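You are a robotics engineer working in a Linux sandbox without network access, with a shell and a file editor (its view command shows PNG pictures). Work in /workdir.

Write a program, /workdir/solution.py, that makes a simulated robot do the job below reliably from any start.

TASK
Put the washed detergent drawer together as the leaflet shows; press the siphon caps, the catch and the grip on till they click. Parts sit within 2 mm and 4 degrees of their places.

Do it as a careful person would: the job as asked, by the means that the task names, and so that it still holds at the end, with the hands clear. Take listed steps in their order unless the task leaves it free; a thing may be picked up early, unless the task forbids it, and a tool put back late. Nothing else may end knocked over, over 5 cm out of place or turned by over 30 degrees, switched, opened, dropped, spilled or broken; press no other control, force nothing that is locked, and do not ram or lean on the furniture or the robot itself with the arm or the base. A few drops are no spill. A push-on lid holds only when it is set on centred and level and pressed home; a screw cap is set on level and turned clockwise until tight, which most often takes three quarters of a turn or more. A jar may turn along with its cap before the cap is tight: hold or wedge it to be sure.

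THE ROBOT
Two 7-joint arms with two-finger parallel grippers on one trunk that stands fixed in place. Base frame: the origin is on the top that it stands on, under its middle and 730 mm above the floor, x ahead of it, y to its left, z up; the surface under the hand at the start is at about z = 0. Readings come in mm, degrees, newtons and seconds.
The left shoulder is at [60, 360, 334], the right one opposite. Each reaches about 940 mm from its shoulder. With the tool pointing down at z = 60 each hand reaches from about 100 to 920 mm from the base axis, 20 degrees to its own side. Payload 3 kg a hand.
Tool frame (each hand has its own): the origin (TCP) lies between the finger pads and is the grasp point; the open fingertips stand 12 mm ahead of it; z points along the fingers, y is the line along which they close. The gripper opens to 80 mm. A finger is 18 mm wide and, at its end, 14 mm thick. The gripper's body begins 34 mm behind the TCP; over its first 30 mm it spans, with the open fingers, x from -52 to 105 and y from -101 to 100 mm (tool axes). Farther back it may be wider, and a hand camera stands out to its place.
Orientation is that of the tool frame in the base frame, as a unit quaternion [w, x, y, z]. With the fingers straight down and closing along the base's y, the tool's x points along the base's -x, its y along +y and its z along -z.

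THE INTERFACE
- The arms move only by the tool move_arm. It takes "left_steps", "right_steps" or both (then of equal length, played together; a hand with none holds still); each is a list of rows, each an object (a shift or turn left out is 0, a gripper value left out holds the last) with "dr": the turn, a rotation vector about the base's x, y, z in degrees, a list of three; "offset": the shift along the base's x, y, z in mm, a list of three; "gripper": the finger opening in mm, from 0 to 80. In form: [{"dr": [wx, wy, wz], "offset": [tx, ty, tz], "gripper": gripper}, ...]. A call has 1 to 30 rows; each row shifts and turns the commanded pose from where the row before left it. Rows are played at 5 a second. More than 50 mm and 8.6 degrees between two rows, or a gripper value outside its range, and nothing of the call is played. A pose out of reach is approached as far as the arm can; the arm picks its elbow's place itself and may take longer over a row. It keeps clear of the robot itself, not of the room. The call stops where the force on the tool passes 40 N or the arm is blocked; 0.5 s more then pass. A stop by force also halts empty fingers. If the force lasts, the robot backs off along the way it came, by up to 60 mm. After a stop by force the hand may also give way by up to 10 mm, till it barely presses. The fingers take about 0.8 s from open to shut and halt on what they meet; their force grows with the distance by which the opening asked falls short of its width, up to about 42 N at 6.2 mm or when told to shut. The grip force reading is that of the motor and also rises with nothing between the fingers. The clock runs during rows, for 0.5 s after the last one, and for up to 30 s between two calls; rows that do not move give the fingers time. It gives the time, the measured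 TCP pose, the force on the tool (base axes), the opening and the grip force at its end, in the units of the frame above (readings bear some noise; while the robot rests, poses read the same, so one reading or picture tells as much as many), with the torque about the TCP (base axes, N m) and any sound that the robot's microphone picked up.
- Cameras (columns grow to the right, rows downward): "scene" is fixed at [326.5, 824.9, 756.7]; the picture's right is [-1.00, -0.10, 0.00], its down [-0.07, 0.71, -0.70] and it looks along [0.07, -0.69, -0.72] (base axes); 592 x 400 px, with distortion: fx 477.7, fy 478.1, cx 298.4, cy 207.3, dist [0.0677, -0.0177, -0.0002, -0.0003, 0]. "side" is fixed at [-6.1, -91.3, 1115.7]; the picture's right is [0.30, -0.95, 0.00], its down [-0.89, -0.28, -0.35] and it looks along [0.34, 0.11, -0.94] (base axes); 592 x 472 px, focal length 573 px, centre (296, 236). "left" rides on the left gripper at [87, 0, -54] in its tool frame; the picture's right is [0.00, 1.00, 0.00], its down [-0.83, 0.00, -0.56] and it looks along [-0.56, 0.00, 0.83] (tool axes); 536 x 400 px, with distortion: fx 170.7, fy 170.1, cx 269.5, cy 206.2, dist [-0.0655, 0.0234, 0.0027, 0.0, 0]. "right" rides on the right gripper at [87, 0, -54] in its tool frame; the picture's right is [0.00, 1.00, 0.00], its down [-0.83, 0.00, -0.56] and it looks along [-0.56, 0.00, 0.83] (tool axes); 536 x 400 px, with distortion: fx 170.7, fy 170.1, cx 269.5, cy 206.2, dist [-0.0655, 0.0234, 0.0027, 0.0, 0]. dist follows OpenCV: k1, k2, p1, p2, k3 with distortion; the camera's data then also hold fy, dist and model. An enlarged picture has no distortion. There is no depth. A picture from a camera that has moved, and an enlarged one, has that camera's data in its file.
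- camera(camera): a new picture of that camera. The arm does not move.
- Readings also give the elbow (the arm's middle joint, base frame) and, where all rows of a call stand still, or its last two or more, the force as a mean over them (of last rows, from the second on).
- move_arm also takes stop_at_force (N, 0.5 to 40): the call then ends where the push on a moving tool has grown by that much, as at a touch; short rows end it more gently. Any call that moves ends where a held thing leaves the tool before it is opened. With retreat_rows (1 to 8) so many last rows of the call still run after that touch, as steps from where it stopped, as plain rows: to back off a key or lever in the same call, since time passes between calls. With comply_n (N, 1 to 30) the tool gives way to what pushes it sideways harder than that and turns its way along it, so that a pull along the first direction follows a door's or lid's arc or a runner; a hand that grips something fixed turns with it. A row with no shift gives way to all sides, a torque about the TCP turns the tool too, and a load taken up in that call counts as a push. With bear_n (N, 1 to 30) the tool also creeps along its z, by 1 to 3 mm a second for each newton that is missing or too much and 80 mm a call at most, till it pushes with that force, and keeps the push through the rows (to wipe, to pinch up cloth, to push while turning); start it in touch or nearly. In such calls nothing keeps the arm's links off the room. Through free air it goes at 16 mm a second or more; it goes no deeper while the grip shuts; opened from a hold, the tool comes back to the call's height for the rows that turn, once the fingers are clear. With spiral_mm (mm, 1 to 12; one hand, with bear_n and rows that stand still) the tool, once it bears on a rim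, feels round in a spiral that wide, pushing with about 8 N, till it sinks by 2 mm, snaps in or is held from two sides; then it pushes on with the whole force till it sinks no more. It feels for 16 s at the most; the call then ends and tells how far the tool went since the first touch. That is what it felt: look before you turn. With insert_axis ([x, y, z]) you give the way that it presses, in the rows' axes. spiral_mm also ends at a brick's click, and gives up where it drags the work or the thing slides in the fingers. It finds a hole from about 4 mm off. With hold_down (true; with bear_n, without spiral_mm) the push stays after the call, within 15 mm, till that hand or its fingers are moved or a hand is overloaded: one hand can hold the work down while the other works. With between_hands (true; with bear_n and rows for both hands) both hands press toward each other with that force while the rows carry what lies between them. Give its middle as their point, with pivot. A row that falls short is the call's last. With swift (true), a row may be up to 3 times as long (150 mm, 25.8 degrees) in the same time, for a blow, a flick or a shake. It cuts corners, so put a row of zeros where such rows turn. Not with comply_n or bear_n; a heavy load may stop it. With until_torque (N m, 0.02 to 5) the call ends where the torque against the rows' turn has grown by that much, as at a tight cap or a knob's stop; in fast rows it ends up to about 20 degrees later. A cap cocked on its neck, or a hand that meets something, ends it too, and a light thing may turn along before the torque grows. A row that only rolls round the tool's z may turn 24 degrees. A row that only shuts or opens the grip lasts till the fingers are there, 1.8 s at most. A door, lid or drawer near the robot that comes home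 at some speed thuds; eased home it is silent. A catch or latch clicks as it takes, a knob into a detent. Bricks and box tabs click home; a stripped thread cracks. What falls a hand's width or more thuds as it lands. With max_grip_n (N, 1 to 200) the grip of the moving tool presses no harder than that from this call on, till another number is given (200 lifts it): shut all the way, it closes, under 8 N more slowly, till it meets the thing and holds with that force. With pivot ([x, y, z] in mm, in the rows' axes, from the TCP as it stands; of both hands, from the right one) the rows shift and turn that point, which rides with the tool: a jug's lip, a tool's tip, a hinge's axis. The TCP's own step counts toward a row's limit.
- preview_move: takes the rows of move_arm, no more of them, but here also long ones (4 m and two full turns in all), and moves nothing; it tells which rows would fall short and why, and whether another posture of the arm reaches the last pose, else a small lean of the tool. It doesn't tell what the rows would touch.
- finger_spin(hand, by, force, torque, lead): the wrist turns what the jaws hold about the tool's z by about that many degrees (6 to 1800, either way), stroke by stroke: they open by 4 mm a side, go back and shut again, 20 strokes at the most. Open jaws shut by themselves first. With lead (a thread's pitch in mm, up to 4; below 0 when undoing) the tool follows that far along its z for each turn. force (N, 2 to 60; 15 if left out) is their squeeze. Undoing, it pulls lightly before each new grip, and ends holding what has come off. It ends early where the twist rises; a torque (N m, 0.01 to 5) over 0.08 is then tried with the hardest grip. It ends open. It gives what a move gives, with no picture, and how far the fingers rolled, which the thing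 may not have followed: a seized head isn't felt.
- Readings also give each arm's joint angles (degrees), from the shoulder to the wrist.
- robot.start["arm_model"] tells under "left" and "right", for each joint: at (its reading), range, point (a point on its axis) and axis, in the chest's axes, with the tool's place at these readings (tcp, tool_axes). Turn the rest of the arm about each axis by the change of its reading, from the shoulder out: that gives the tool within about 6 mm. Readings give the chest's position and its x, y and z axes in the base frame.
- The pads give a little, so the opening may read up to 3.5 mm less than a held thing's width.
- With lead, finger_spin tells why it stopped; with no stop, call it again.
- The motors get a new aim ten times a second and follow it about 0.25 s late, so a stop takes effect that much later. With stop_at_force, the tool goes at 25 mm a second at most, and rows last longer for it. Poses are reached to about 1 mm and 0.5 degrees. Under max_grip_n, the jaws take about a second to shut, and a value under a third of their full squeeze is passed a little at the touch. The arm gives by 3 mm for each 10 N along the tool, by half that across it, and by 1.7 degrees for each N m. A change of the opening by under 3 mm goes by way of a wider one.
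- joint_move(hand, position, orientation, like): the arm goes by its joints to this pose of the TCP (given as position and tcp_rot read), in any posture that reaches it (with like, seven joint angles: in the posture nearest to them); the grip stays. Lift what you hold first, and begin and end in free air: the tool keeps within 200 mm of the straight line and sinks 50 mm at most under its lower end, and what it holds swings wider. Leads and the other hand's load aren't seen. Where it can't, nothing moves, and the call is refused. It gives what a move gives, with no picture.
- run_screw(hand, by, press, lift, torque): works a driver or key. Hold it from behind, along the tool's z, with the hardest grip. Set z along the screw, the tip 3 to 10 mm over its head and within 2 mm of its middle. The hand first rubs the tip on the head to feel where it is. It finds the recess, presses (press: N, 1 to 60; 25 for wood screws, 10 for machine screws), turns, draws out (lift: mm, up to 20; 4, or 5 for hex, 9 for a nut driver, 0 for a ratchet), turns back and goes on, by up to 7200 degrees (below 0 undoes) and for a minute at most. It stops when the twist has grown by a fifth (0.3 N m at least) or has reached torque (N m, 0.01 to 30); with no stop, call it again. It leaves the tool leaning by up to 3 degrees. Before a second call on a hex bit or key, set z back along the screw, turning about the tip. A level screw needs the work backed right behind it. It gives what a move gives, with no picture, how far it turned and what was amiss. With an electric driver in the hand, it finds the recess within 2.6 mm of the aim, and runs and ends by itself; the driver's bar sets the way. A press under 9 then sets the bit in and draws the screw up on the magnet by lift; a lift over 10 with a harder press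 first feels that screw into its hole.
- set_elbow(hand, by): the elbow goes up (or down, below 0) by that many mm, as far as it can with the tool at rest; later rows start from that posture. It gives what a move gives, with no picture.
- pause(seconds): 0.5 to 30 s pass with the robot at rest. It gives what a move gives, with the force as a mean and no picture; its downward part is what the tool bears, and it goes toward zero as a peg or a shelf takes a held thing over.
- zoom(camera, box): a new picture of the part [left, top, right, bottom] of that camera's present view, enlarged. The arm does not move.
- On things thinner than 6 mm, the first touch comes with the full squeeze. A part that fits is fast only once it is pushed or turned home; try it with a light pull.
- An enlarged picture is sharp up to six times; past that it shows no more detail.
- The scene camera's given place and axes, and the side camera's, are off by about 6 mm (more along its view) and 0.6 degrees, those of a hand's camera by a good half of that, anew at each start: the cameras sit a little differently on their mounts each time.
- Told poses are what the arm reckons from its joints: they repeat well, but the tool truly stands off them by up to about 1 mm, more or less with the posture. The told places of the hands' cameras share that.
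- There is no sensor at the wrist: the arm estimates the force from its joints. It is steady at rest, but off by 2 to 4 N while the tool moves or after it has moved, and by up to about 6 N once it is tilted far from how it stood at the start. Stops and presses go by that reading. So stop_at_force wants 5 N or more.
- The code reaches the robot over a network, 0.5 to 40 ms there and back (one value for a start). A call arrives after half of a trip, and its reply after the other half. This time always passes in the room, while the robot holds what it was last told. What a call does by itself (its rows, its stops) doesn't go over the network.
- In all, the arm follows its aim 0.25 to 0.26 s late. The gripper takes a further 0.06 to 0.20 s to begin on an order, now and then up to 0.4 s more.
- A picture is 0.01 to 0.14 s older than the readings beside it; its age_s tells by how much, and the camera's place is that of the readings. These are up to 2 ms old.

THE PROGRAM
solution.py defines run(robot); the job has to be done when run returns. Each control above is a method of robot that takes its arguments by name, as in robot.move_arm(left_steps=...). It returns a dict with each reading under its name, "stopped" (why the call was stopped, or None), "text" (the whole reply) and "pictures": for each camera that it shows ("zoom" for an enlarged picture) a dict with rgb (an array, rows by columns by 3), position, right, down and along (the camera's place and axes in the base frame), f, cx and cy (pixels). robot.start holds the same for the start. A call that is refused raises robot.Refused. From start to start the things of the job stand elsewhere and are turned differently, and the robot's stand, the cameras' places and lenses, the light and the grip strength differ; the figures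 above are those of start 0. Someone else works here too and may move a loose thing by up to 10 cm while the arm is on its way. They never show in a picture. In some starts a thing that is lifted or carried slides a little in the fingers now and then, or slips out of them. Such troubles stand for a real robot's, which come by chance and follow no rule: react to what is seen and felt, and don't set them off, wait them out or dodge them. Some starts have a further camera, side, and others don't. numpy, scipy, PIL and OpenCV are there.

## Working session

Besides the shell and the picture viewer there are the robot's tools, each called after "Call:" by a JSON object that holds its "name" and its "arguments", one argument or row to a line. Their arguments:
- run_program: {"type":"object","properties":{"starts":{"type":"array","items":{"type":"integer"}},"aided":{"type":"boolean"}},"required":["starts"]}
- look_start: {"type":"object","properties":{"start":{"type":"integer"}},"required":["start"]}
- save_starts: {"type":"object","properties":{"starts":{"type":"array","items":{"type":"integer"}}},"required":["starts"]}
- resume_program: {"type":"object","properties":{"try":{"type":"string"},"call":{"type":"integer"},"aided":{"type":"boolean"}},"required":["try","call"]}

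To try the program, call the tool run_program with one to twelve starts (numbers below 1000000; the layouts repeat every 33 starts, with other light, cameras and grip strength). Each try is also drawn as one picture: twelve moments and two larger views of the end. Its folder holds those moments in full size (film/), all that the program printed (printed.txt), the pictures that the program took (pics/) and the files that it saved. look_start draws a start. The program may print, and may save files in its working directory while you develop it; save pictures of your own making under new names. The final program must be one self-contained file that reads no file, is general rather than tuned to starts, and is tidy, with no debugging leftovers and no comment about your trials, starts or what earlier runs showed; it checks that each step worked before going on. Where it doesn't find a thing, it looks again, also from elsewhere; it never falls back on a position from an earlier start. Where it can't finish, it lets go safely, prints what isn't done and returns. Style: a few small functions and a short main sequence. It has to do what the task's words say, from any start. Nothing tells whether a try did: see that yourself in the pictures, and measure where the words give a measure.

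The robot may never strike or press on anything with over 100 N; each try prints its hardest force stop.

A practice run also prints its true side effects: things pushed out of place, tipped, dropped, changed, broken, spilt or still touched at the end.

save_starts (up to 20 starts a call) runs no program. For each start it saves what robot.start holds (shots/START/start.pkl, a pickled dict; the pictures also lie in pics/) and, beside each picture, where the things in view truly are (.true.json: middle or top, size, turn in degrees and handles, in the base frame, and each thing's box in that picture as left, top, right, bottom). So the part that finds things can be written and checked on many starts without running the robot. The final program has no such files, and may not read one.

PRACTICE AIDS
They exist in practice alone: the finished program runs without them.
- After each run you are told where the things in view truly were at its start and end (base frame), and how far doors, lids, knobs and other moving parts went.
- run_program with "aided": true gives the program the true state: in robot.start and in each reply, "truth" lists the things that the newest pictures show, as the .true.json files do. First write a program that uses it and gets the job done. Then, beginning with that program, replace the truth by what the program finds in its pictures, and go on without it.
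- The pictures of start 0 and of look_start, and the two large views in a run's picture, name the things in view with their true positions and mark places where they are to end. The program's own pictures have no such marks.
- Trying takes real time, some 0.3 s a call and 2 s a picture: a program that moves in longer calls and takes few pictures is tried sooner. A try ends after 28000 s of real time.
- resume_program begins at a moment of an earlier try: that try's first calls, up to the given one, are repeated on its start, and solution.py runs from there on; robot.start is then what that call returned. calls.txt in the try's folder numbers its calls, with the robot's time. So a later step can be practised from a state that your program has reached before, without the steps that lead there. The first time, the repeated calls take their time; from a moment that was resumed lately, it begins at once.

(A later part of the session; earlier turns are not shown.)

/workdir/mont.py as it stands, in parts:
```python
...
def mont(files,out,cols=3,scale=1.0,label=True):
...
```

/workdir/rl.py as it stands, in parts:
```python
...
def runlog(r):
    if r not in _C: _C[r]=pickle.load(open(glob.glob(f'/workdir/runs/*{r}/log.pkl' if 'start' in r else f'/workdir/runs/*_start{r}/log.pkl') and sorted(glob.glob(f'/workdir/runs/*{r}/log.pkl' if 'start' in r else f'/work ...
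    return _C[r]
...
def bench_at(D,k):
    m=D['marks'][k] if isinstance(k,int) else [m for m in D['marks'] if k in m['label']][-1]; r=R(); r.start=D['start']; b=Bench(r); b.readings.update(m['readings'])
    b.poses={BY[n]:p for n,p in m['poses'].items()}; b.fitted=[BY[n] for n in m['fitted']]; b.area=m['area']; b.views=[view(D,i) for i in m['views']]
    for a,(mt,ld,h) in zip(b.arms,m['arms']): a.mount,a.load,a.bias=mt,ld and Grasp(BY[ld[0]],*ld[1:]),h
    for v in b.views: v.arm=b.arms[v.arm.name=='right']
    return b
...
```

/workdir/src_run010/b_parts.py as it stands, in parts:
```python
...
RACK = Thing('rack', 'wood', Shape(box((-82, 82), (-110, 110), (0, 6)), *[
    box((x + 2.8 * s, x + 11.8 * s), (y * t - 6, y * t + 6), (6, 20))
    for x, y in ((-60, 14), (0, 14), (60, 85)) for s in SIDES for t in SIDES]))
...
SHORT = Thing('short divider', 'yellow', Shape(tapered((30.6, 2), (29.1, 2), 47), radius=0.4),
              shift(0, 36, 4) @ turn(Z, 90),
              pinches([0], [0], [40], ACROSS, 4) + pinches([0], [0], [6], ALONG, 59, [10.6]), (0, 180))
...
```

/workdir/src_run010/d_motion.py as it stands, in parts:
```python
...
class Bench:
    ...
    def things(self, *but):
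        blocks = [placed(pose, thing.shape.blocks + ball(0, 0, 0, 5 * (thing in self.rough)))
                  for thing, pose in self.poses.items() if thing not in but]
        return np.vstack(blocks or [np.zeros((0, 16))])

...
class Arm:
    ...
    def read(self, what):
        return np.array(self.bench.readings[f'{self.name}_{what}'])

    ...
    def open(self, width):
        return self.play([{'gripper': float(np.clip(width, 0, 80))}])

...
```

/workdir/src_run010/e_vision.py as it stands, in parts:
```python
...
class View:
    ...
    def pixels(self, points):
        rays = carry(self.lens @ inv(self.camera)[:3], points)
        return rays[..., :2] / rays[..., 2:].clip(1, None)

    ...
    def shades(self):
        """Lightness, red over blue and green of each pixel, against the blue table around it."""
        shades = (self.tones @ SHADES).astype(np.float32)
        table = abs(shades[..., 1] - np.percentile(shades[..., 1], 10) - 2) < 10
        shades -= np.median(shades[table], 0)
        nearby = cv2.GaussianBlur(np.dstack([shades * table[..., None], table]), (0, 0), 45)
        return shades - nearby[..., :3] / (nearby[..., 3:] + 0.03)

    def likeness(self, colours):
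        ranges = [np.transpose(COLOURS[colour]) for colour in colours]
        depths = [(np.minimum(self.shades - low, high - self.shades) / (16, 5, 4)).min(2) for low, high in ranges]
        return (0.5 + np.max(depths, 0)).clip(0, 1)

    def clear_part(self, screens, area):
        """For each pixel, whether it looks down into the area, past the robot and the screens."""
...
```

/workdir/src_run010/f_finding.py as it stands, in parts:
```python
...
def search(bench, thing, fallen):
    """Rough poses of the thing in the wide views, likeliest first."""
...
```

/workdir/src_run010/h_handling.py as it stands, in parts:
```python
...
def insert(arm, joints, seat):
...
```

```bash
cd /workdir && cat > /tmp/t.py <<'E'
import sys; sys.path.insert(0,'/workdir')
from rl import *
import re
for r in (39,47,46,25,34):
    D=runlog(str(r)); L=open(f'runs/010_start{r}/log.txt').read().split('\n'); ns=[int(l.split()[0]) for l in L if re.search('go . move_',l)]
    for n in ns:
        m=[m for m in D['marks'] if n<=m['n']<=n+8]
        side='left' if any(l.startswith('%4d'%n) and ' go l ' in l for l in L) else 'right'
        if m: print(r,n,m[0]['n'],side,m[0]['readings'][side+'_joint angles'],m[0]['readings'][side+'_position'])
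print(D['start']['arm_model']['left']['range'])
ks=[k for k,m in enumerate(D['marks']) if m['label']=='search short divider']; b=bench_at(D,ks[2])
ims=[]
for v in b.views:
    c=v.pixels(np.array([370,440,10.])).astype(int); cr=lambda im:im[max(0,c[1]-60):c[1]+60,max(0,c[0]-80):c[0]+80]
    ims+=[cr(v.rgb[:,:,::-1])]; q=v.pixels(np.array([390,447,10.])).astype(int); print(v.shades[q[1],q[0]])
for v in b.views:
    c=v.pixels(np.array([370,440,10.])).astype(int)
    ims+=[cr(np.dstack([v.clear_part(b.things(RACK,SHORT)+6*np.isin(range(16),(3,4,5)),b.area)*120,v.likeness(['yellow'])*255,v.likeness(['yellow'])*255]).astype(np.uint8))]
mont(ims,'pics/m.png',4,2)
E
python3 /tmp/t.py
```

```text
39 76 84 right [0.2, -40.1, -0.1, 105.1, 0.0, 114.8, 0.1] [321.4, -360.0, 659.0]
47 206 207 left [71.5, 43.5, 3.1, 90.6, -11.2, 37.2, 34.0] [266.8, -340.1, 108.7]
46 195 202 left [44.8, 33.9, 35.2, 125.1, -37.9, 31.7, -59.6] [130.2, -181.9, 59.8]
25 52 55 left [-18.8, -23.2, 101.3, 141.6, 21.6, 38.6, 89.7] [160.5, -94.3, 161.5]
25 54 55 left [-18.8, -23.2, 101.3, 141.6, 21.6, 38.6, 89.7] [160.5, -94.3, 161.5]
34 107 114 left [96.8, 39.7, -88.4, 167.3, 76.4, 41.1, -154.4] [346.9, 430.0, 91.2]
34 170 171 left [20.4, -43.9, -69.4, 173.7, -54.1, 38.7, -43.0] [324.1, 475.5, 150.7]
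34 277 278 left [20.5, -43.7, -69.5, 173.5, -54.2, 38.4, -42.9] [325.4, 476.0, 151.1]
34 396 397 left [20.3, -43.0, -69.1, 173.7, -54.1, 37.7, -42.8] [324.9, 475.7, 150.3]
[[-164.0, 164.0], [-99.0, 99.0], [-164.0, 164.0], [6.0, 174.0], [-164.0, 164.0], [-33.0, 179.0], [-209.0, 119.0]]
[43.99 87.47 17.49]
[ 23.47 123.51  31.75]
[ 18.47 129.28  32.01]
[ 30.44 129.18  32.91]
```

View /workdir/pics/m.png

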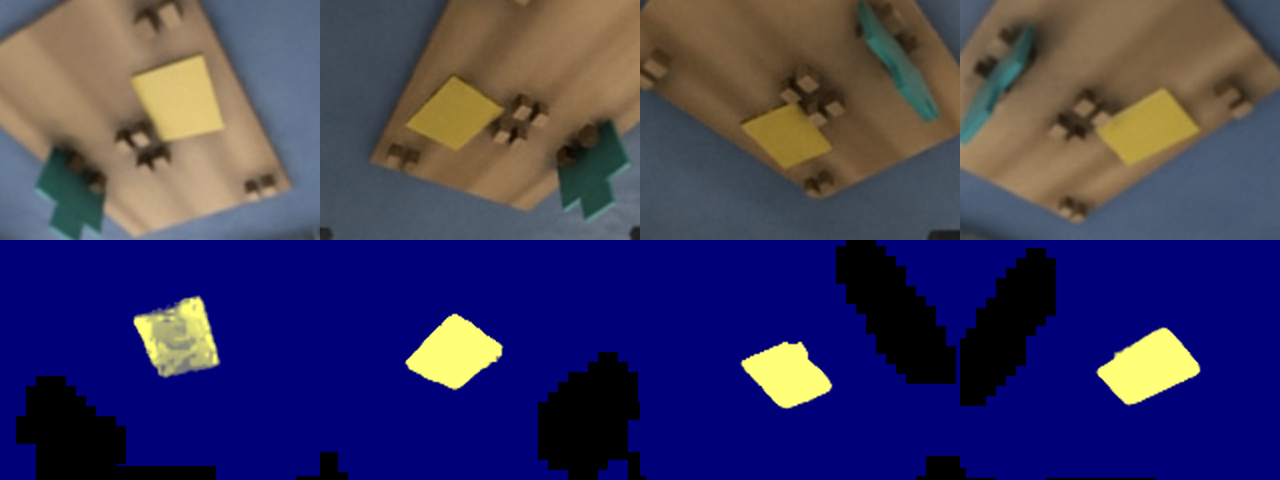

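```bash
cd /workdir && wc -l src/*.py && cat src/a_geometry.py src/b_parts.py
```

```text
  243 src/a_geometry.py
   85 src/b_parts.py
   77 src/c_arm.py
  276 src/d_motion.py
  171 src/e_vision.py
  180 src/f_finding.py
  201 src/g_planning.py
  231 src/h_handling.py
  163 src/old_handling.py
   17 src/p1.py
   41 src/p2.py
   18 src/p3.py
   22 src/p4.py
   58 src/probe_base.py
   49 src/x_collect.py
   64 src/x_debug.py
 1896 total
"""Puts the detergent drawer together. Lengths are in mm, angles in degrees, poses are 4 x 4 matrices."""
from contextlib import contextmanager, suppress
from dataclasses import dataclass, field, replace
from functools import cache, cached_property, partial
from itertools import chain, islice, product
from operator import itemgetter

import cv2
import numpy as np
from numpy.linalg import inv, norm
from scipy.ndimage import gaussian_filter1d, maximum_filter1d
from scipy.optimize import least_squares
from scipy.sparse.csgraph import dijkstra
from scipy.spatial import ConvexHull
from scipy.spatial.transform import Rotation

X, Y, Z = range(3)
ALONG, ACROSS, UP = np.eye(3)
SIDES = (-1, 1)
COST = itemgetter(0)


class Failed(Exception):
    """A step did not work."""


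class NoWay(Failed):
    """The arm has no clear way to where it should go."""


class Blocked(Failed):
    """The arm met something where nothing was known to be."""


# ---------------------------------------------------------------- geometry

def turn(axis, angle):
    """Turn about a coordinate axis; the angle may be an array."""
    a = np.radians(angle)
    pose = np.tile(np.eye(4), np.shape(a) + (1, 1))
    i, j = (axis + 1) % 3, (axis + 2) % 3
    pose[..., i, i] = pose[..., j, j] = np.cos(a)
    pose[..., j, i], pose[..., i, j] = np.sin(a), -np.sin(a)
    return pose


def shift(x=0, y=0, z=0):
    pose = np.eye(4)
    pose[:3, 3] = x, y, z
    return pose


def carry(pose, points):
    return np.asarray(points) @ pose[:3, :3].T + pose[:3, 3]


def dot(a, b):
    return (a * b).sum(-1, keepdims=True)


def unit(vectors):
    return vectors / (norm(vectors, axis=-1, keepdims=True) + 1e-12)


def nudged(pose, step):
    """The pose shifted by step[:3] and turned about its own origin by the rotation vector step[3:]."""
    out = shift(*step[:3]) @ pose
    out[:3, :3] = Rotation.from_rotvec(step[3:], degrees=True).as_matrix() @ pose[:3, :3]
    return out


def step_between(a, b):
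    """The step that nudges pose a into pose b."""
    spin = Rotation.from_matrix(b[..., :3, :3] @ a[..., :3, :3].swapaxes(-1, -2)).as_rotvec(degrees=True)
    return np.concatenate([b[..., :3, 3] - a[..., :3, 3], spin], -1)


def tilt_of(pose):
    """How far the pose's z axis leans from straight up."""
    return np.degrees(np.arccos(pose[..., Z, Z].clip(-1, 1)))


def block(xs, ys, zs, margin=0):
    """A box with a rounded margin, for clearance checks: middle, half sizes, margin."""
    spans = np.array([xs, ys, zs], float)
    return [*spans.mean(1), *np.ptp(spans, axis=1) / 2, margin]


def ball(x, y, z, radius):
    return [x, y, z, 0, 0, 0, radius]


def placed(pose, blocks):
    """Blocks at one pose or at many: each row holds middle, half sizes, margin and axes."""
    blocks = np.asarray(blocks, float)
    out = np.empty(pose.shape[:-2] + (len(blocks), 16))
    out[..., :3] = blocks[:, :3] @ pose[..., :3, :3].swapaxes(-1, -2) + pose[..., None, :3, 3]
    out[..., 3:7] = blocks[:, 3:]
    out[..., 7:] = pose[..., :3, :3].swapaxes(-1, -2).reshape(pose.shape[:-2] + (1, 9))
    return out


def axes_of(blocks):
    return blocks[..., 7:].reshape(blocks.shape[:-1] + (3, 3))


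def gap(movers, others, enough=30):
    """For each set of placed blocks in movers, its distance from the others (separating axes), up to enough."""
    def extent(blocks, margin):
        half = (abs(axes_of(blocks)) * blocks[..., 3:6, None]).sum(-2) + blocks[..., 6:7] + margin
        return blocks[..., :3] - half, blocks[..., :3] + half

    def outward(blocks, points):
        local = np.einsum('nij,nj->ni', axes_of(blocks), points - blocks[:, :3])
        return (local - local.clip(-blocks[:, 3:6], blocks[:, 3:6]))[:, None] @ axes_of(blocks)

    others = others if others.ndim == 3 else others[None]
    (low, high), (their_low, their_high) = extent(movers, enough), extent(others, 0)
    i, j = np.nonzero(((low.min(0)[:, None] < their_high.max(0)) & (high.max(0)[:, None] > their_low.min(0))).all(-1))
    n, pair = np.nonzero(((low[:, i] < their_high[:, j]) & (high[:, i] > their_low[:, j])).all(-1))
    a, b = movers[n, i[pair]], others[n % len(others), j[pair]]
    crossed = np.cross(axes_of(a)[:, :, None], axes_of(b)[:, None]).reshape(-1, 9, 3)
    ways = np.concatenate([axes_of(a), axes_of(b), crossed, outward(a, b[:, :3]), outward(b, a[:, :3])], 1) + 1e-9
    ways /= norm(ways, axis=2, keepdims=True)
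    apart = abs(ways @ (a - b)[:, :3, None])
    for c in (a, b):
        apart -= abs(ways @ axes_of(c).swapaxes(1, 2)) @ c[:, 3:6, None] + c[:, 6, None, None]
    out = np.full(len(movers), float(enough))
    np.minimum.at(out, n, apart[..., 0].max(1, initial=-np.inf))
    return out


def screened(points, eye, blocks):
    """Which points the placed blocks hide from the eye."""
    round_ = blocks[:, 3:6].sum(1) == 0
    balls, boxes, rays = blocks[round_], blocks[~round_], points - eye
    along = (rays @ (balls[:, :3] - eye).T / (rays ** 2).sum(1)[:, None]).clip(0, 1)
    by_ball = norm(eye + along[..., None] * rays[:, None] - balls[:, :3], axis=2) < balls[:, 6]
    start = np.einsum('bij,bj->bi', axes_of(boxes), eye - boxes[:, :3])
    slope = (rays @ axes_of(boxes).reshape(-1, 3).T).reshape(len(rays), len(boxes), 3) + 1e-9
    middle, half = -start / slope, boxes[:, 3:6] / abs(slope)
    enter, leave = (middle - half).max(2), (middle + half).min(2)
    return by_ball.any(1) | ((enter > 0) & (enter < np.minimum(leave, 0.999))).any(1)


def box(xs, ys, zs):
    return np.array(list(product(xs, ys, zs)), float)


def rod(x, y, radius, zs, top_radius=None):
    angles = np.radians(np.arange(0, 360, 15))
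    return np.array([[x + r * np.cos(a), y + r * np.sin(a), z]
                     for z, r in zip(zs, (radius, top_radius or radius)) for a in angles])


def tapered(top, bottom, height):
    """A block with these half sizes at its top and at its bottom."""
    return np.vstack([box((-x, x), (-y, y), (z,)) for (x, y), z in ((top, height), (bottom, 0))])


def guides(x, ys, zs):
    """The two pointed ribs of a slot."""
    profile = [(-1.8, zs[0]), (1.8, zs[0]), (-1.8, zs[1] - 4), (1.8, zs[1] - 4), (-0.3, zs[1]), (0.3, zs[1])]
    return [np.array([[x + 4.2 * side + u, y, z] for y in ys for u, z in profile]) for side in SIDES]


class Shape:
    """A union of convex solids, each given by its corners, with their edges rounded by a radius."""

    def __init__(self, *solids, radius=0, blocks=None):
        self.solids, self.radius, self.corners = solids, radius, np.vstack(solids)
        self.bounds = box(*zip(self.corners.min(0), self.corners.max(0)))
        self.middle, self.size = self.bounds.mean(0), np.ptp(self.bounds, axis=0)
        self.blocks = np.array(blocks or [block(*zip(s.min(0), s.max(0))) for s in solids])
        self.planes, marks, spacing = [], [], np.clip(self.size.max() / 60, 1, 3)
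        for solid in solids:
            hull = ConvexHull(solid)
            self.planes.append(np.unique(hull.equations.round(6), axis=0))
            for i, k in np.argwhere(hull.neighbors > np.arange(len(hull.neighbors))[:, None]):
                faces = hull.equations[[i, hull.neighbors[i, k]], :3]
                if faces[0] @ faces[1] < 0.9999:
                    a, b = solid[np.delete(hull.simplices[i], k)]
                    count = max(1, int(norm(b - a) / spacing))
                    marks += [[a + (b - a) * (t + 0.5) / count, (b - a) / norm(b - a), *faces] for t in range(count)]
        self.marks = np.array(marks)

    @cached_property
    def undersides(self):
        """The directions that face down when the shape stands, and wherever it may come to rest after a fall."""
        centre = np.average([s.mean(0) for s in self.solids], 0, [ConvexHull(s).volume for s in self.solids])
        faces = np.unique(ConvexHull(self.corners).equations.round(6), axis=0)[:, :3]
        others = unit(np.random.default_rng(0).normal(size=(4000, 3)))
        on_face, on_other = (((self.corners - centre) @ ways.T).max(0) for ways in (faces, others))
        return np.vstack([-UP, faces[on_face < np.where(faces @ others.T > 0.9, on_other, np.inf).min(1)]])

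    def laid(self, pose, height=0):
        """The pose tipped about the shape's middle into the nearest rest, and set on a level at this height."""
        downs = self.undersides @ pose[:3, :3].T
        tip = Rotation.align_vectors([-UP], [downs[downs[:, Z].argmin()]])[0].as_rotvec(degrees=True)
        return self.lowered(nudged(pose @ shift(*self.middle), [0, 0, 0, *tip]) @ shift(*-self.middle), height)

    def lowered(self, pose, height=0):
        return shift(z=height - carry(pose, self.corners)[:, Z].min()) @ pose

    @cached_property
    def lookalikes(self):
        """The distinct quarter turns about the middle that leave the overall size about the same."""
        found = {}
        for angles in product((0, 90, 180, 270), repeat=3):
            pose = turn(X, angles[X]) @ turn(Y, angles[Y]) @ turn(Z, angles[Z])
            if np.allclose(abs(carry(pose, self.size)), self.size, 0.4):
                corners = frozenset(map(tuple, carry(pose, self.corners - self.middle).round(3)))
                found.setdefault(corners, shift(*self.middle) @ pose @ shift(*-self.middle))
        return list(found.values())

    def probes(self, random, count=80):
        """Points inside the shape, and points just around it."""
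        volumes = np.array([ConvexHull(solid).volume for solid in self.solids])
        solids = [self.solids[i] for i in random.choice(len(volumes), count, p=volumes / volumes.sum())]
        inside = np.array([random.dirichlet([2 / len(solid)] * len(solid)) @ solid for solid in solids])
        around = random.permuted(np.column_stack([random.choice(SIDES, (count, 2)), random.uniform(-1, 1, count)]), axis=1)
        return inside, self.middle + around * (self.size / 2 + 6)

    def covers(self, points, eye, beyond=False):
        """Which points the shape hides from the eye; with beyond, also those that it lies behind."""
        out = np.zeros(len(points), bool)
        for planes in self.planes:
            slope = (points - eye) @ planes[:, :3].T + 1e-9
            t = -(planes[:, :3] @ eye + planes[:, 3] + 0.02) / slope
            out |= np.where(slope < 0, t, 0).max(1) < np.where(slope > 0, t, 9).min(1).clip(None, 9 if beyond else 1)
        return out

    def edges(self, eye):
        """Points on the edges that show from the eye, and the edges' directions there."""
        points, ways, first, second = self.marks.swapaxes(0, 1)
        a, b, bend = dot(eye - points, first) > 0, dot(eye - points, second) > 0, dot(first, second)
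        shown = ((a != b) | (a & (bend < 0.9)))[:, 0]
        shown[shown] = ~self.covers(points[shown], eye)
        across, between = np.cross(ways, points - eye), first + second
        outward = unit(np.where(a != b, across * dot(across, between), between))
        return (points + self.radius * (outward - between / (1 + bend)))[shown], ways[shown]


# ---------------------------------------------------------------- the things of the job

@dataclass(eq=False)
class Thing:
    """Each shape stands on z = 0 and is turned as it sits in the drawer, whose x runs from front to rear."""
    name: str
    colour: str
    shape: Shape
    seat: np.ndarray = None                           # its place in the drawer body
    pinches: list = field(default_factory=list)     # where it can be held
    alike: tuple = (0,)                             # turns about z that leave it the same
    clicks: bool = False


def pinches(xs, ys, zs, closing, width, backs=(0, 7)):
    """Places to hold a thing: point, closing direction, width, and how far the TCP stays back from the point."""
    return [(point, closing, width, back) for point in box(xs, ys, zs) for back in backs]


def body_shape():
    solids = [box((-117, 117), (-67, 67), (0, 4)), box((-123.3, -121), (-77.9, 77.9), (0, 55)),
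              box((120, 152), (-19.7, 19.7), (0, 29.4)),
              np.vstack([box((132.1, 141.9), (-4.9, 4.9), (29.4, 38.5)), box((133, 141), (-4, 4), (40,))])]
    solids += guides(0, (61.2, 67), (4, 51)) + guides(50, (-67, -61.2), (4, 51))
    for s in SIDES:
        solids += [box((-120, 120), (67.1 * s, 70 * s), (0, 55)), box((117.1 * s, 120 * s), (-67, 67), (0, 55)),
                   box((-113.5, 113.5), (70 * s, 73.3 * s), (26, 31.7)), box((98 * s, 104 * s), (63, 67), (4, 51)),
                   rod(60 * s, 37, 9.7, (4, 7.2)), rod(60 * s, 37, 5.5, (7.2, 38.2)),
                   rod(60 * s, 37, 5.5, (38.2, 40.2), 3.6)]
        solids += [rib[:, [Y, X, Z]] for rib in guides(3, (111.2 * s, 117 * s), (4, 51))]
    return Shape(*solids)


def panel_shape():
    solids = [np.vstack([box((-11, 1.6), (-83, 83), (0, 71.8)), box((-10, 1.2), (-84, 84), (0, 73))]),
              box((2, 11), (-84, 84), (54.5, 73))]
    for s in SIDES:
        solids += [box((2, 11), (78.6 * s, 84 * s), (0, 54.5)), box((6.5, 11), (72.4 * s, 78.6 * s), (2, 54.5)),
                   rod(-0.8, 35 * s, 3, (73, 80))]
    return Shape(*solids)


def siphon_cap(colour, x):
    return Thing(colour + ' siphon cap', colour, Shape(rod(0, 0, 9.5, (0, 36)), rod(0, 0, 12, (36, 40)), radius=0.4),
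                 shift(x, 37, 7), pinches([0], [0], (27, 19), ALONG, 19), tuple(range(0, 360, 30)), clicks=True)


BODY = Thing('drawer body', 'white', body_shape(), None,
             pinches((-80, -30, 25, 80), (-68.5, 68.5), [50], ACROSS, 3) + pinches([118.5], [-35], [50], ALONG, 3))
LEAFLET = Thing('leaflet', 'white', Shape(
    carry(turn(X, -30), box((-210, 210), (-1, 1), (0, 305))), box((-210, 210), (3, 192), (0, 2)),
    blocks=[block((-212, 212), (0.577 * z - 2, 192), (z, z + 22.5)) for z in np.arange(0, 265, 22.5)]))
RACK = Thing('rack', 'wood', Shape(box((-82, 82), (-110, 110), (0, 6)), *[
    box((x + 2.8 * s, x + 11.8 * s), (y * t - 6, y * t + 6), (6, 20))
    for x, y in ((-60, 14), (0, 14), (60, 85)) for s in SIDES for t in SIDES]))
LONG = Thing('long divider', 'grey',
             Shape(tapered((116.6, 2), (115.1, 2), 51), *guides(0, (2, 7), (0, 47)), *guides(50, (-7, -2), (0, 47)),
                   radius=0.2),
             shift(0, 3, 4), pinches((-100, -75, -48, -22, 25, 75, 100), [0], [42], ACROSS, 4)
             + pinches((-100, -75, -50, -25, 25, 75, 100), [0], [25.5], UP, 51, (6, 9)))
SHORT = Thing('short divider', 'yellow', Shape(tapered((30.6, 2), (29.1, 2), 47), radius=0.4),
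              shift(0, 36, 4) @ turn(Z, 90),
              pinches([0], [0], [40], ACROSS, 4) + pinches([0], [0], [6], ALONG, 59, [10.6]), (0, 180))
GATE = Thing('liquid gate', 'teal',
             Shape(tapered((33.6, 2), (32, 2), 44), box((-14, 14), (-2, 2), (44, 62)), radius=0.5),
             shift(50, -33, 4) @ turn(Z, 90),
             pinches([0], [0], [54], ACROSS, 4) + pinches([0], [0], [9], ALONG, 65, [10.6]), (0, 180))
COVER = Thing('filling cover', 'pale',
              Shape(tapered((116.6, 30.6), (115.1, 29.1), 4), box((-21.7, 21.7), (-3.7, 3.7), (4, 22)),
                    rod(-60, 0, 19.1, (4, 4.05)), rod(60, 0, 19.1, (4, 4.05))),
              shift(0, 36, 51), pinches([0], [0], [18], ACROSS, 8) + pinches([95], [0], [2], ACROSS, 61), (0, 180))
CATCH = Thing('release catch', 'red',
              Shape(np.vstack([box((-11, 11), (-13, 13), (0, 16)), box((-11,), (-13, 13), (29.7,))]), radius=0.6),
              shift(137, 0, 30), pinches([0], [0], [16], ACROSS, 26) + pinches([0], [0], [14], ALONG, 22), clicks=True)
PANEL = Thing('front panel', 'white', panel_shape(),
              shift(-126, 0, 2), pinches([0], (-60, -20, 0, 20, 60), [68], ALONG, 22)
              + pinches([-4], (-60, 60), [36.5], UP, 73))
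GRIP = Thing('pull grip', 'black',
             Shape(box((-18.5, 18.5), (-55, 55), (10, 16)), box((-3.5, 18.5), (-55, 55), (0, 10)), radius=2.5),
             shift(-134.3, 0, 75), pinches([0], (-46, -25, 0, 25, 46), [15.5], ALONG, 37)
             + pinches([0], (-46, 46), [8], UP, 16), clicks=True)
BLUE_CAP, GREEN_CAP = siphon_cap('blue', -60), siphon_cap('green', 60)
STEPS = [LONG, SHORT, GATE, BLUE_CAP, GREEN_CAP, COVER, CATCH, PANEL, GRIP]
```

```bash
cd /workdir && cat src/c_arm.py src/d_motion.py
```

```text
# ---------------------------------------------------------------- the arms' kinematics and outline

LINKS = [(Z, (0, 0, 0)), (Y, (0, 0, 0)), (Z, (0, 0, 0)), (Y, (82.5, 0, 316)),
         (Z, (-82.5, 0, 384)), (Y, (0, 0, 0)), (Z, (-88, 0, 207))]
LINK_BALLS = [
    [ball(0, -25, -75, 58), ball(0, -62, 0, 66)],
    [ball(0, 62, 0, 66), ball(0, 25, 75, 58), ball(0, 0, 140, 58), ball(0, 0, 195, 56)],
    [ball(10, 5, 245, 55), ball(50, 30, 285, 54), ball(82.5, 55, 316, 57)],
    [ball(0, -55, 0, 57), ball(-45, -28, 42, 54), ball(-82.5, 0, 100, 56)],
    [ball(0, 0, -228, 56), ball(0, 32, -170, 44), ball(0, 62, -115, 36), ball(0, 72, -60, 40), ball(0, 75, 0, 54)],
    [ball(0, -5, 0, 52), ball(-88, 0, -36, 47), ball(-88, 0, 20, 48), ball(-88, 0, 75, 47)]]
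FOOT = [block((-140, 20), (-78, 78), (-334, -322), 14), ball(0, 0, -300, 76), ball(-70, 0, -295, 80),
        ball(-10, 0, -245, 70), ball(0, 0, -195, 58), ball(0, 0, -150, 58), ball(0, 0, -115, 58)]
MAST = [ball(0, 0, 22, 54), block((-100, 72), (-26, 26), (40, 98))] + [
    ball(-0.2 * h, 0, 98 + h, 24) for h in range(15, 700, 30)]
EASY_POSTURE = np.array([0, -10, 0, 135, 0, 55, -30])
DOWN = turn(Y, 180)


def finger_blocks(opening):
    half = opening / 2
    return [block((-width, width), (side * (half + inner), side * (half + outer)), zs)
            for width, inner, outer, zs in ((9, 0, 14, (-6, 12)), (10, 6, 21, (-18, -6)), (10.5, 4, 27, (-34, -18)))
            for side in SIDES]


PALM = [block((-20, 20), (-101, 101), (-60, -37), 3), block((-31, 31), (-103, 103), (-130, -55), 3),
        block((-52, -20), (-20, 20), (-85, -42), 3), block((72, 105), (-14, 14), (-78, -42), 3),
        block((30, 90), (-7, 7), (-105, -72), 3)]


def link_poses(shoulder, joints):
    """The poses of the seven links for each row of joint angles; the last is the tool's."""
    pose, poses = shoulder, []
    for (axis, offset), angle in zip(LINKS, np.asarray(joints, float).T):
        pose = pose @ shift(*offset) @ turn(axis, angle)
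        poses.append(pose)
    return poses


def postures(shoulder, limits, tool):
    """Joint angles within the limits that give the tool this pose, with the last joint sampled."""
    last, wrist_side, shoulder_side = np.array(list(product(np.arange(*limits[6], 4), SIDES, SIDES))).T
    wrist = inv(shoulder) @ tool @ turn(Z, -last) @ inv(shift(*LINKS[6][1]))
    back = inv(wrist)[:, :3, 3]
    upper, fore = np.array(LINKS[3][1]), np.array(LINKS[4][1])
    with np.errstate(invalid='ignore'):
        bend = np.arccos(((back ** 2).sum(1) - upper @ upper - fore @ fore) / (2 * norm(upper) * norm(fore)))
        elbow = np.degrees(bend + np.arctan2(upper[X], upper[Z]) - np.arctan2(fore[X], fore[Z]))
        plain = -(turn(Y, -elbow)[:, :3, :3] @ upper + fore)
        roll = 90 + wrist_side * np.degrees(np.arccos(-back[:, Y] / plain[:, X]))
    pitch = np.degrees(np.arctan2(plain[:, X] * np.cos(np.radians(roll)), plain[:, Z])
                       - np.arctan2(back[:, X], back[:, Z]))
    rest = wrist @ turn(Y, -pitch) @ turn(Z, -roll) @ turn(Y, -elbow)
    first = np.degrees([np.arctan2(shoulder_side * rest[:, Y, Z], shoulder_side * rest[:, X, Z]),
                        shoulder_side * np.arccos(rest[:, Z, Z].clip(-1, 1)),
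                        np.arctan2(shoulder_side * rest[:, Z, Y], -shoulder_side * rest[:, Z, X])])
    joints = np.column_stack([(np.column_stack([*first, elbow, roll, pitch]) + 180) % 360 - 180, last])
    return joints[slack(limits, joints) >= 0]


def slack(limits, joints):
    return np.minimum(joints - limits[:, 0], limits[:, 1] - joints).min(-1)


def follow(shoulder, joints, tool):
    """The postures that these turn into when the tool goes to a pose nearby."""
    for _ in range(4):
        links = link_poses(shoulder, joints)
        axes = np.stack([link[:, :3, axis] for link, (axis, _) in zip(links, LINKS)], 1)
        levers = np.stack([(links[-1] - link)[:, :3, 3] for link in links], 1)
        effect = np.concatenate([np.radians(np.cross(axes, levers)), axes], 2)
        error = step_between(links[-1], tool)[..., None]
        joints = joints + (effect @ np.linalg.solve(effect.swapaxes(1, 2) @ effect + 1e-3 * np.eye(6), error))[..., 0]
    return joints


# ---------------------------------------------------------------- moving the arms

@dataclass(eq=False)
class Grasp:
    thing: Thing
    pose: np.ndarray        # of the thing in the tool frame
    width: float
    unsteadiness: float
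    tries: int = 0          # at putting the thing in


class Bench:
    """The robot, and where everything is believed to be."""

    def __init__(self, robot):
        self.robot, self.readings = robot, dict(robot.start)
        self.arms = [Arm(self, 'left'), Arm(self, 'right')]
        self.area = np.array([(-100, -490), (720, 490)])        # the part of the table known to be free of walls
        self.poses, self.fitted, self.views, self.clicks = {}, [], [], 0
        self.rough = set()                                      # the things that were only seen from afar

    def call(self, control, **arguments):
        reply = getattr(self.robot, control)(**arguments)
        self.readings.update(reply)
        self.clicks += 'snap' in reply['text'].partition('heard:')[2].partition('\n')[0]
        return reply

    def note(self, thing, pose):
        """Records where a thing is; what is fitted to the drawer body goes along with it."""
        for part in self.fitted if thing is BODY else []:
            self.poses[part] = pose @ inv(self.poses[BODY]) @ self.poses[part]
        self.poses[thing] = pose

    @contextmanager
    def supposing(self):
        """Lets the poses be changed for a while, to think a move through."""
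        poses = dict(self.poses)
        try:
            yield
        finally:
            self.poses = poses

    def free_arms(self):
        return [arm for arm in self.arms if not arm.load]

    def things(self, *but):
        blocks = [placed(pose, thing.shape.blocks + ball(0, 0, 0, 5 * (thing in self.rough)))
                  for thing, pose in self.poses.items() if thing not in but]
        return np.vstack(blocks or [np.zeros((0, 16))])

    def screens(self, thing, pose):
        """What would hide parts of a thing at this pose."""
        with self.supposing():
            self.note(thing, pose)
            return self.things(thing)

    def obstacles(self, *but):
        """The things, the table and its two walls; till the leaflet is found, all room that it might take up."""
        (far, left), wide = self.area[1], (-1500, 1500)
        room = [block(wide, wide, (-100, 0)), block((far, 1500), wide, wide), block(wide, (left, 1500), wide)]
        if LEAFLET not in self.poses:
            room.append(block((80, 1500), wide, (0, 275)))
        return np.vstack([placed(np.eye(4), room), self.things(*but)])


class Arm:
    REST = np.array([0, -40, 0, 105, 0, 115, 0.])

    def __init__(self, bench, name):
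        self.bench, self.name = bench, name
        model = bench.readings['arm_model'][name]
        self.signs = np.where(np.arange(7) % 2, 1, np.sign(model['axis'][0][Z]))
        self.limits = np.sort(np.array(model['range']) * self.signs[:, None])
        self.shoulder = shift(*np.add(bench.readings['chest position'], model['point'][0]))
        self.first_picture = bench.readings['pictures'][name]
        self.bias = np.zeros(3)                     # from the told tool position to that of the latest picture
        self.told_mount = inv(self.tool) @ camera_pose(self.first_picture)
        self.mount = self.told_mount
        self.load = None                            # the grasp of what it holds

    def read(self, what):
        return np.array(self.bench.readings[f'{self.name}_{what}'])

    @property
    def other(self):
        return next(arm for arm in self.bench.arms if arm is not self)

    @property
    def held(self):
        return self.load and self.load.thing

    @property
    def joints(self):
        return self.read('joint angles') * self.signs

    @property
    def opening(self):
        return float(self.read('grip_width'))

    @property
    def tool(self):
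        pose = shift(*self.read('position') + self.bias)
        pose[:3, :3] = Rotation.from_quat(np.roll(self.read('tcp_rot'), -1)).as_matrix()
        return pose

    def hand(self, tools, opening=None):
        """The blocks of the hand at these poses: empty with the given opening, or else as it is now."""
        blocks = [placed(tools, PALM + finger_blocks(self.opening if opening is None else opening))]
        if self.load and opening is None:
            blocks.append(placed(tools @ self.load.pose, self.load.thing.shape.blocks))
        return np.concatenate(blocks, -2)

    def outline(self, joints):
        links = link_poses(self.shoulder, joints)
        return np.vstack([placed(self.shoulder, FOOT), *map(placed, links, LINK_BALLS + [PALM + finger_blocks(self.opening)])])

    def neighbours(self):
        """The mast and the other arm, which makes way unless it holds something."""
        other = self.other
        return np.vstack([placed(np.eye(4), MAST), other.outline(other.joints if other.load else self.REST)])

    def clearance(self, joints, obstacles, opening=None):
        """For each posture, the arm's distance from the obstacles and from the robot itself."""
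        links = link_poses(self.shoulder, joints)
        limbs = [*map(placed, links, LINK_BALLS), self.hand(links[-1], opening)]
        foot = placed(np.tile(self.shoulder, (len(joints), 1, 1)), FOOT)
        own = gap(np.concatenate(limbs[4:], 1), np.concatenate([foot, limbs[0], limbs[1][:, :2]], 1))
        limbs = np.concatenate(limbs[2:], 1)
        return gap(limbs, obstacles), np.minimum(own, gap(limbs, self.neighbours()))

    def strain(self, joints):
        """How awkward each posture is, and how far from the present one."""
        return (norm((joints - EASY_POSTURE) * [0.5, 0.3, 1, 0.3, 1, 0.3, 0.2], axis=-1) / 100
                + norm(joints - self.joints, axis=-1) / 300 + 5 / (1 + slack(self.limits, joints).clip(0)))

    def reach(self, stroke, obstacles, opening=None):
        """The cost and posture at the stroke's first pose from which the tool best goes through the others."""
        joints = postures(self.shoulder, self.limits, stroke[-1])
        cost = np.zeros(len(joints))
        for tool in reversed(stroke):
            if not len(joints):
                break
            joints = follow(self.shoulder, joints, tool)
            free, own = self.clearance(joints, obstacles, opening)
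            missed = abs(link_poses(self.shoulder, joints)[-1] - tool).max((1, 2))
            good = (free > 0.5) & (own > 5) & (slack(self.limits, joints) > 2) & (missed < 0.5)
            joints, cost = joints[good], np.maximum(cost, self.strain(joints) + (30 - own) ** 2 / 100)[good]
        return (cost.min(), joints[cost.argmin()]) if len(joints) else (np.inf, None)

    def route(self, goal, margin=20):
        """Postures that lead to the goal by clear straight moves of the joints; the margin shrinks toward the ends."""
        obstacles, ends = self.bench.obstacles(self.held), np.array([self.joints, goal])
        random = np.random.default_rng(margin)
        at_ends = np.array(self.clearance(ends, obstacles))

        def clear(joints):
            need = at_ends[..., None] - 2 + margin ** 2 / 1000 * norm(joints - ends[:, None], axis=2)
            return (np.array(self.clearance(joints, obstacles)) > need.min(1).clip(None, margin)).all(0)

        vias = ends[0] + random.uniform(-0.1, 1.1, (80, 1)).clip(0, 1) * (ends[1] - ends[0])
        vias += random.uniform(0, 1, (80, 1)) * ((self.REST - vias) * random.uniform(0, 1, (80, 7))
                                                  + random.normal(0, 20, (80, 7)))
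        line = np.linspace(*ends, 7)
        tools = link_poses(self.shoulder, line)[-1]
        vias = np.vstack([vias, *[follow(self.shoulder, line, shift(z=rise) @ tools) for rise in (30, 60, 100)]])
        nodes = np.vstack([ends, vias[clear(vias) & (slack(self.limits, vias) > 5)]])
        heights = link_poses(self.shoulder, nodes)[-1][:, Z, 3] * bool(self.load)
        lengths = norm(nodes[:, None] - nodes, axis=2) + abs(heights[:, None] - heights) / 4 + 40
        open_between = cache(lambda a, b: clear(np.linspace(nodes[a], nodes[b], int(lengths[a, b] / 3))).all())
        for _ in range(700):
            towards, path = dijkstra(lengths, indices=1, return_predecessors=True)[1], [0]
            while towards[path[-1]] >= 0:
                a, b = path[-1], towards[path[-1]]
                if not open_between(a, b):
                    lengths[a, b] = lengths[b, a] = np.inf
                    break
                path.append(b)
            if path[-1] == 1:
                return nodes[path[1:]]
        if margin > 6:
            return self.route(goal, margin - 7)
        raise NoWay(f'the {self.name} arm has no clear way')

    def call(self, control, **arguments):
        """Makes a move, and notices if the load is lost on the way."""
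        reply = self.bench.call(control, **arguments)
        if thing := self.held:
            self.bench.note(thing, self.tool @ self.load.pose)
            if reply['stopped'] and 'stop_at_force' not in arguments:
                self.bench.call('pause', seconds=0.5)
            if self.opening < 1:
                self.load = None
                self.bench.note(thing, thing.shape.lowered(self.bench.poses[thing]))
                raise Failed(f'the {thing.name} slipped out of the fingers')
        return reply

    def swing(self, joints, halvings=3):
        """Turns the joints straight to a posture, in shorter stages if need be."""
        tool = link_poses(self.shoulder, joints)[-1]
        try:
            reply = self.call('joint_move', hand=self.name, position=tool[:3, 3].tolist(),
                              orientation=np.roll(Rotation.from_matrix(tool[:3, :3]).as_quat(), 1).tolist(),
                              like=(joints * self.signs).tolist())
        except self.bench.robot.Refused:
            if halvings:
                for stage in ((self.joints + joints) / 2, joints):
                    self.swing(stage, halvings - 1)
                return
            reply = self.slide(tool)
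        if reply['stopped']:
            raise Blocked(f'the {self.name} arm was stopped on its way')

    def go(self, goal):
        """Moves through free air into a posture."""
        if abs(goal - self.joints).max() < 1:
            return
        if goal is not self.REST and not self.other.load:
            self.other.go(self.REST)
        for via in self.route(goal):
            for joints in np.linspace(self.joints, via, 2 + int(norm(via - self.joints) / 90))[1:]:
                self.swing(joints)

    def rows(self, goal, pace):
        step = step_between(self.tool, goal)
        count = int(np.clip(np.ceil(max(norm(step[:3]) / pace, norm(step[3:]) / min(8, pace / 2))), 1, 28))
        return [{'offset': (step[:3] / count).tolist(), 'dr': (step[3:] / count).tolist()}] * count

    def play(self, rows, **options):
        return self.call('move_arm', **{self.name + '_steps': rows}, **options)

    def slide(self, goal, pace=20, **options):
        """Moves the tool straight to a pose."""
        return self.play(self.rows(goal, pace), **options)

    def open(self, width):
        return self.play([{'gripper': float(np.clip(width, 0, 80))}])

    def picture(self, points=None):
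        """A view from the hand's camera, enlarged to the given points if there are any."""
        if points is None:
            picture = self.bench.robot.camera(camera=self.name)['pictures'][self.name]
        else:
            size = np.array(self.first_picture['rgb'].shape[1::-1])
            rays = carry(inv(self.tool @ self.mount), points)
            pixels = cv2.projectPoints((rays / rays[:, 2:].clip(1)).clip(-2, 2), np.zeros(3), np.zeros(3),
                                       lens_of(self.first_picture), np.array(self.first_picture.get('dist', [0.] * 5)))[0][:, 0]
            low = (pixels.min(0) - 12).clip(0, size - 30)
            high = (pixels.max(0) + 12).clip(low + 30, size)
            picture = self.bench.robot.zoom(camera=self.name, box=[int(v) for v in (*low, *high)])['pictures']['zoom']
        view = View(self, picture)
        self.bias = view.tool[:3, 3] - self.read('position')
        return view

    def viewpoints(self, points, used=()):
        """Costs and postures from which the camera sees a box aslant, and not as the used views do; best first."""
        axes = unit(points[[1, 2, 4]] - points[0])
        middle, obstacles, found = points.mean(0), self.bench.obstacles(), []
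        near = max(190, 1.5 * norm(points - middle, axis=1).max())
        screens = np.vstack([obstacles, placed(self.shoulder, FOOT), self.neighbours()])
        screens = screens[(abs(screens[:, :3] - middle) > np.ptp(points, axis=0) / 2).any(1)]
        for yaw, (far, lean) in product(range(0, 360, 24), ((1, -10), (1.1, 5), (1.5, -10), (1.3, 20), (2, 0))):
            tool = turn(Z, yaw) @ DOWN @ turn(Y, lean)
            camera = tool @ self.mount
            eye = middle - near * far * camera[:3, Z]
            hidden = screened((points + middle) / 2, eye, screens).mean()
            stale = sum(max(0, camera[:3, Z] @ view.camera[:3, Z] - 0.5) for view in used)
            joints = postures(self.shoulder, self.limits, shift(*eye - camera[:3, 3]) @ tool)[::3]
            edge_on = max(0, 0.35 - abs(axes @ camera[:3, Z]).min())
            found += zip(self.strain(joints) + 2 * far + 6 * (hidden + stale + edge_on), joints)
        found.sort(key=COST)
        for first in range(0, len(found), 50):
            batch = found[first:first + 50]
            free = np.minimum(*self.clearance(np.array([joints for _, joints in batch]), obstacles))
            yield from (option for option, distance in zip(batch, free) if distance > 25)
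```

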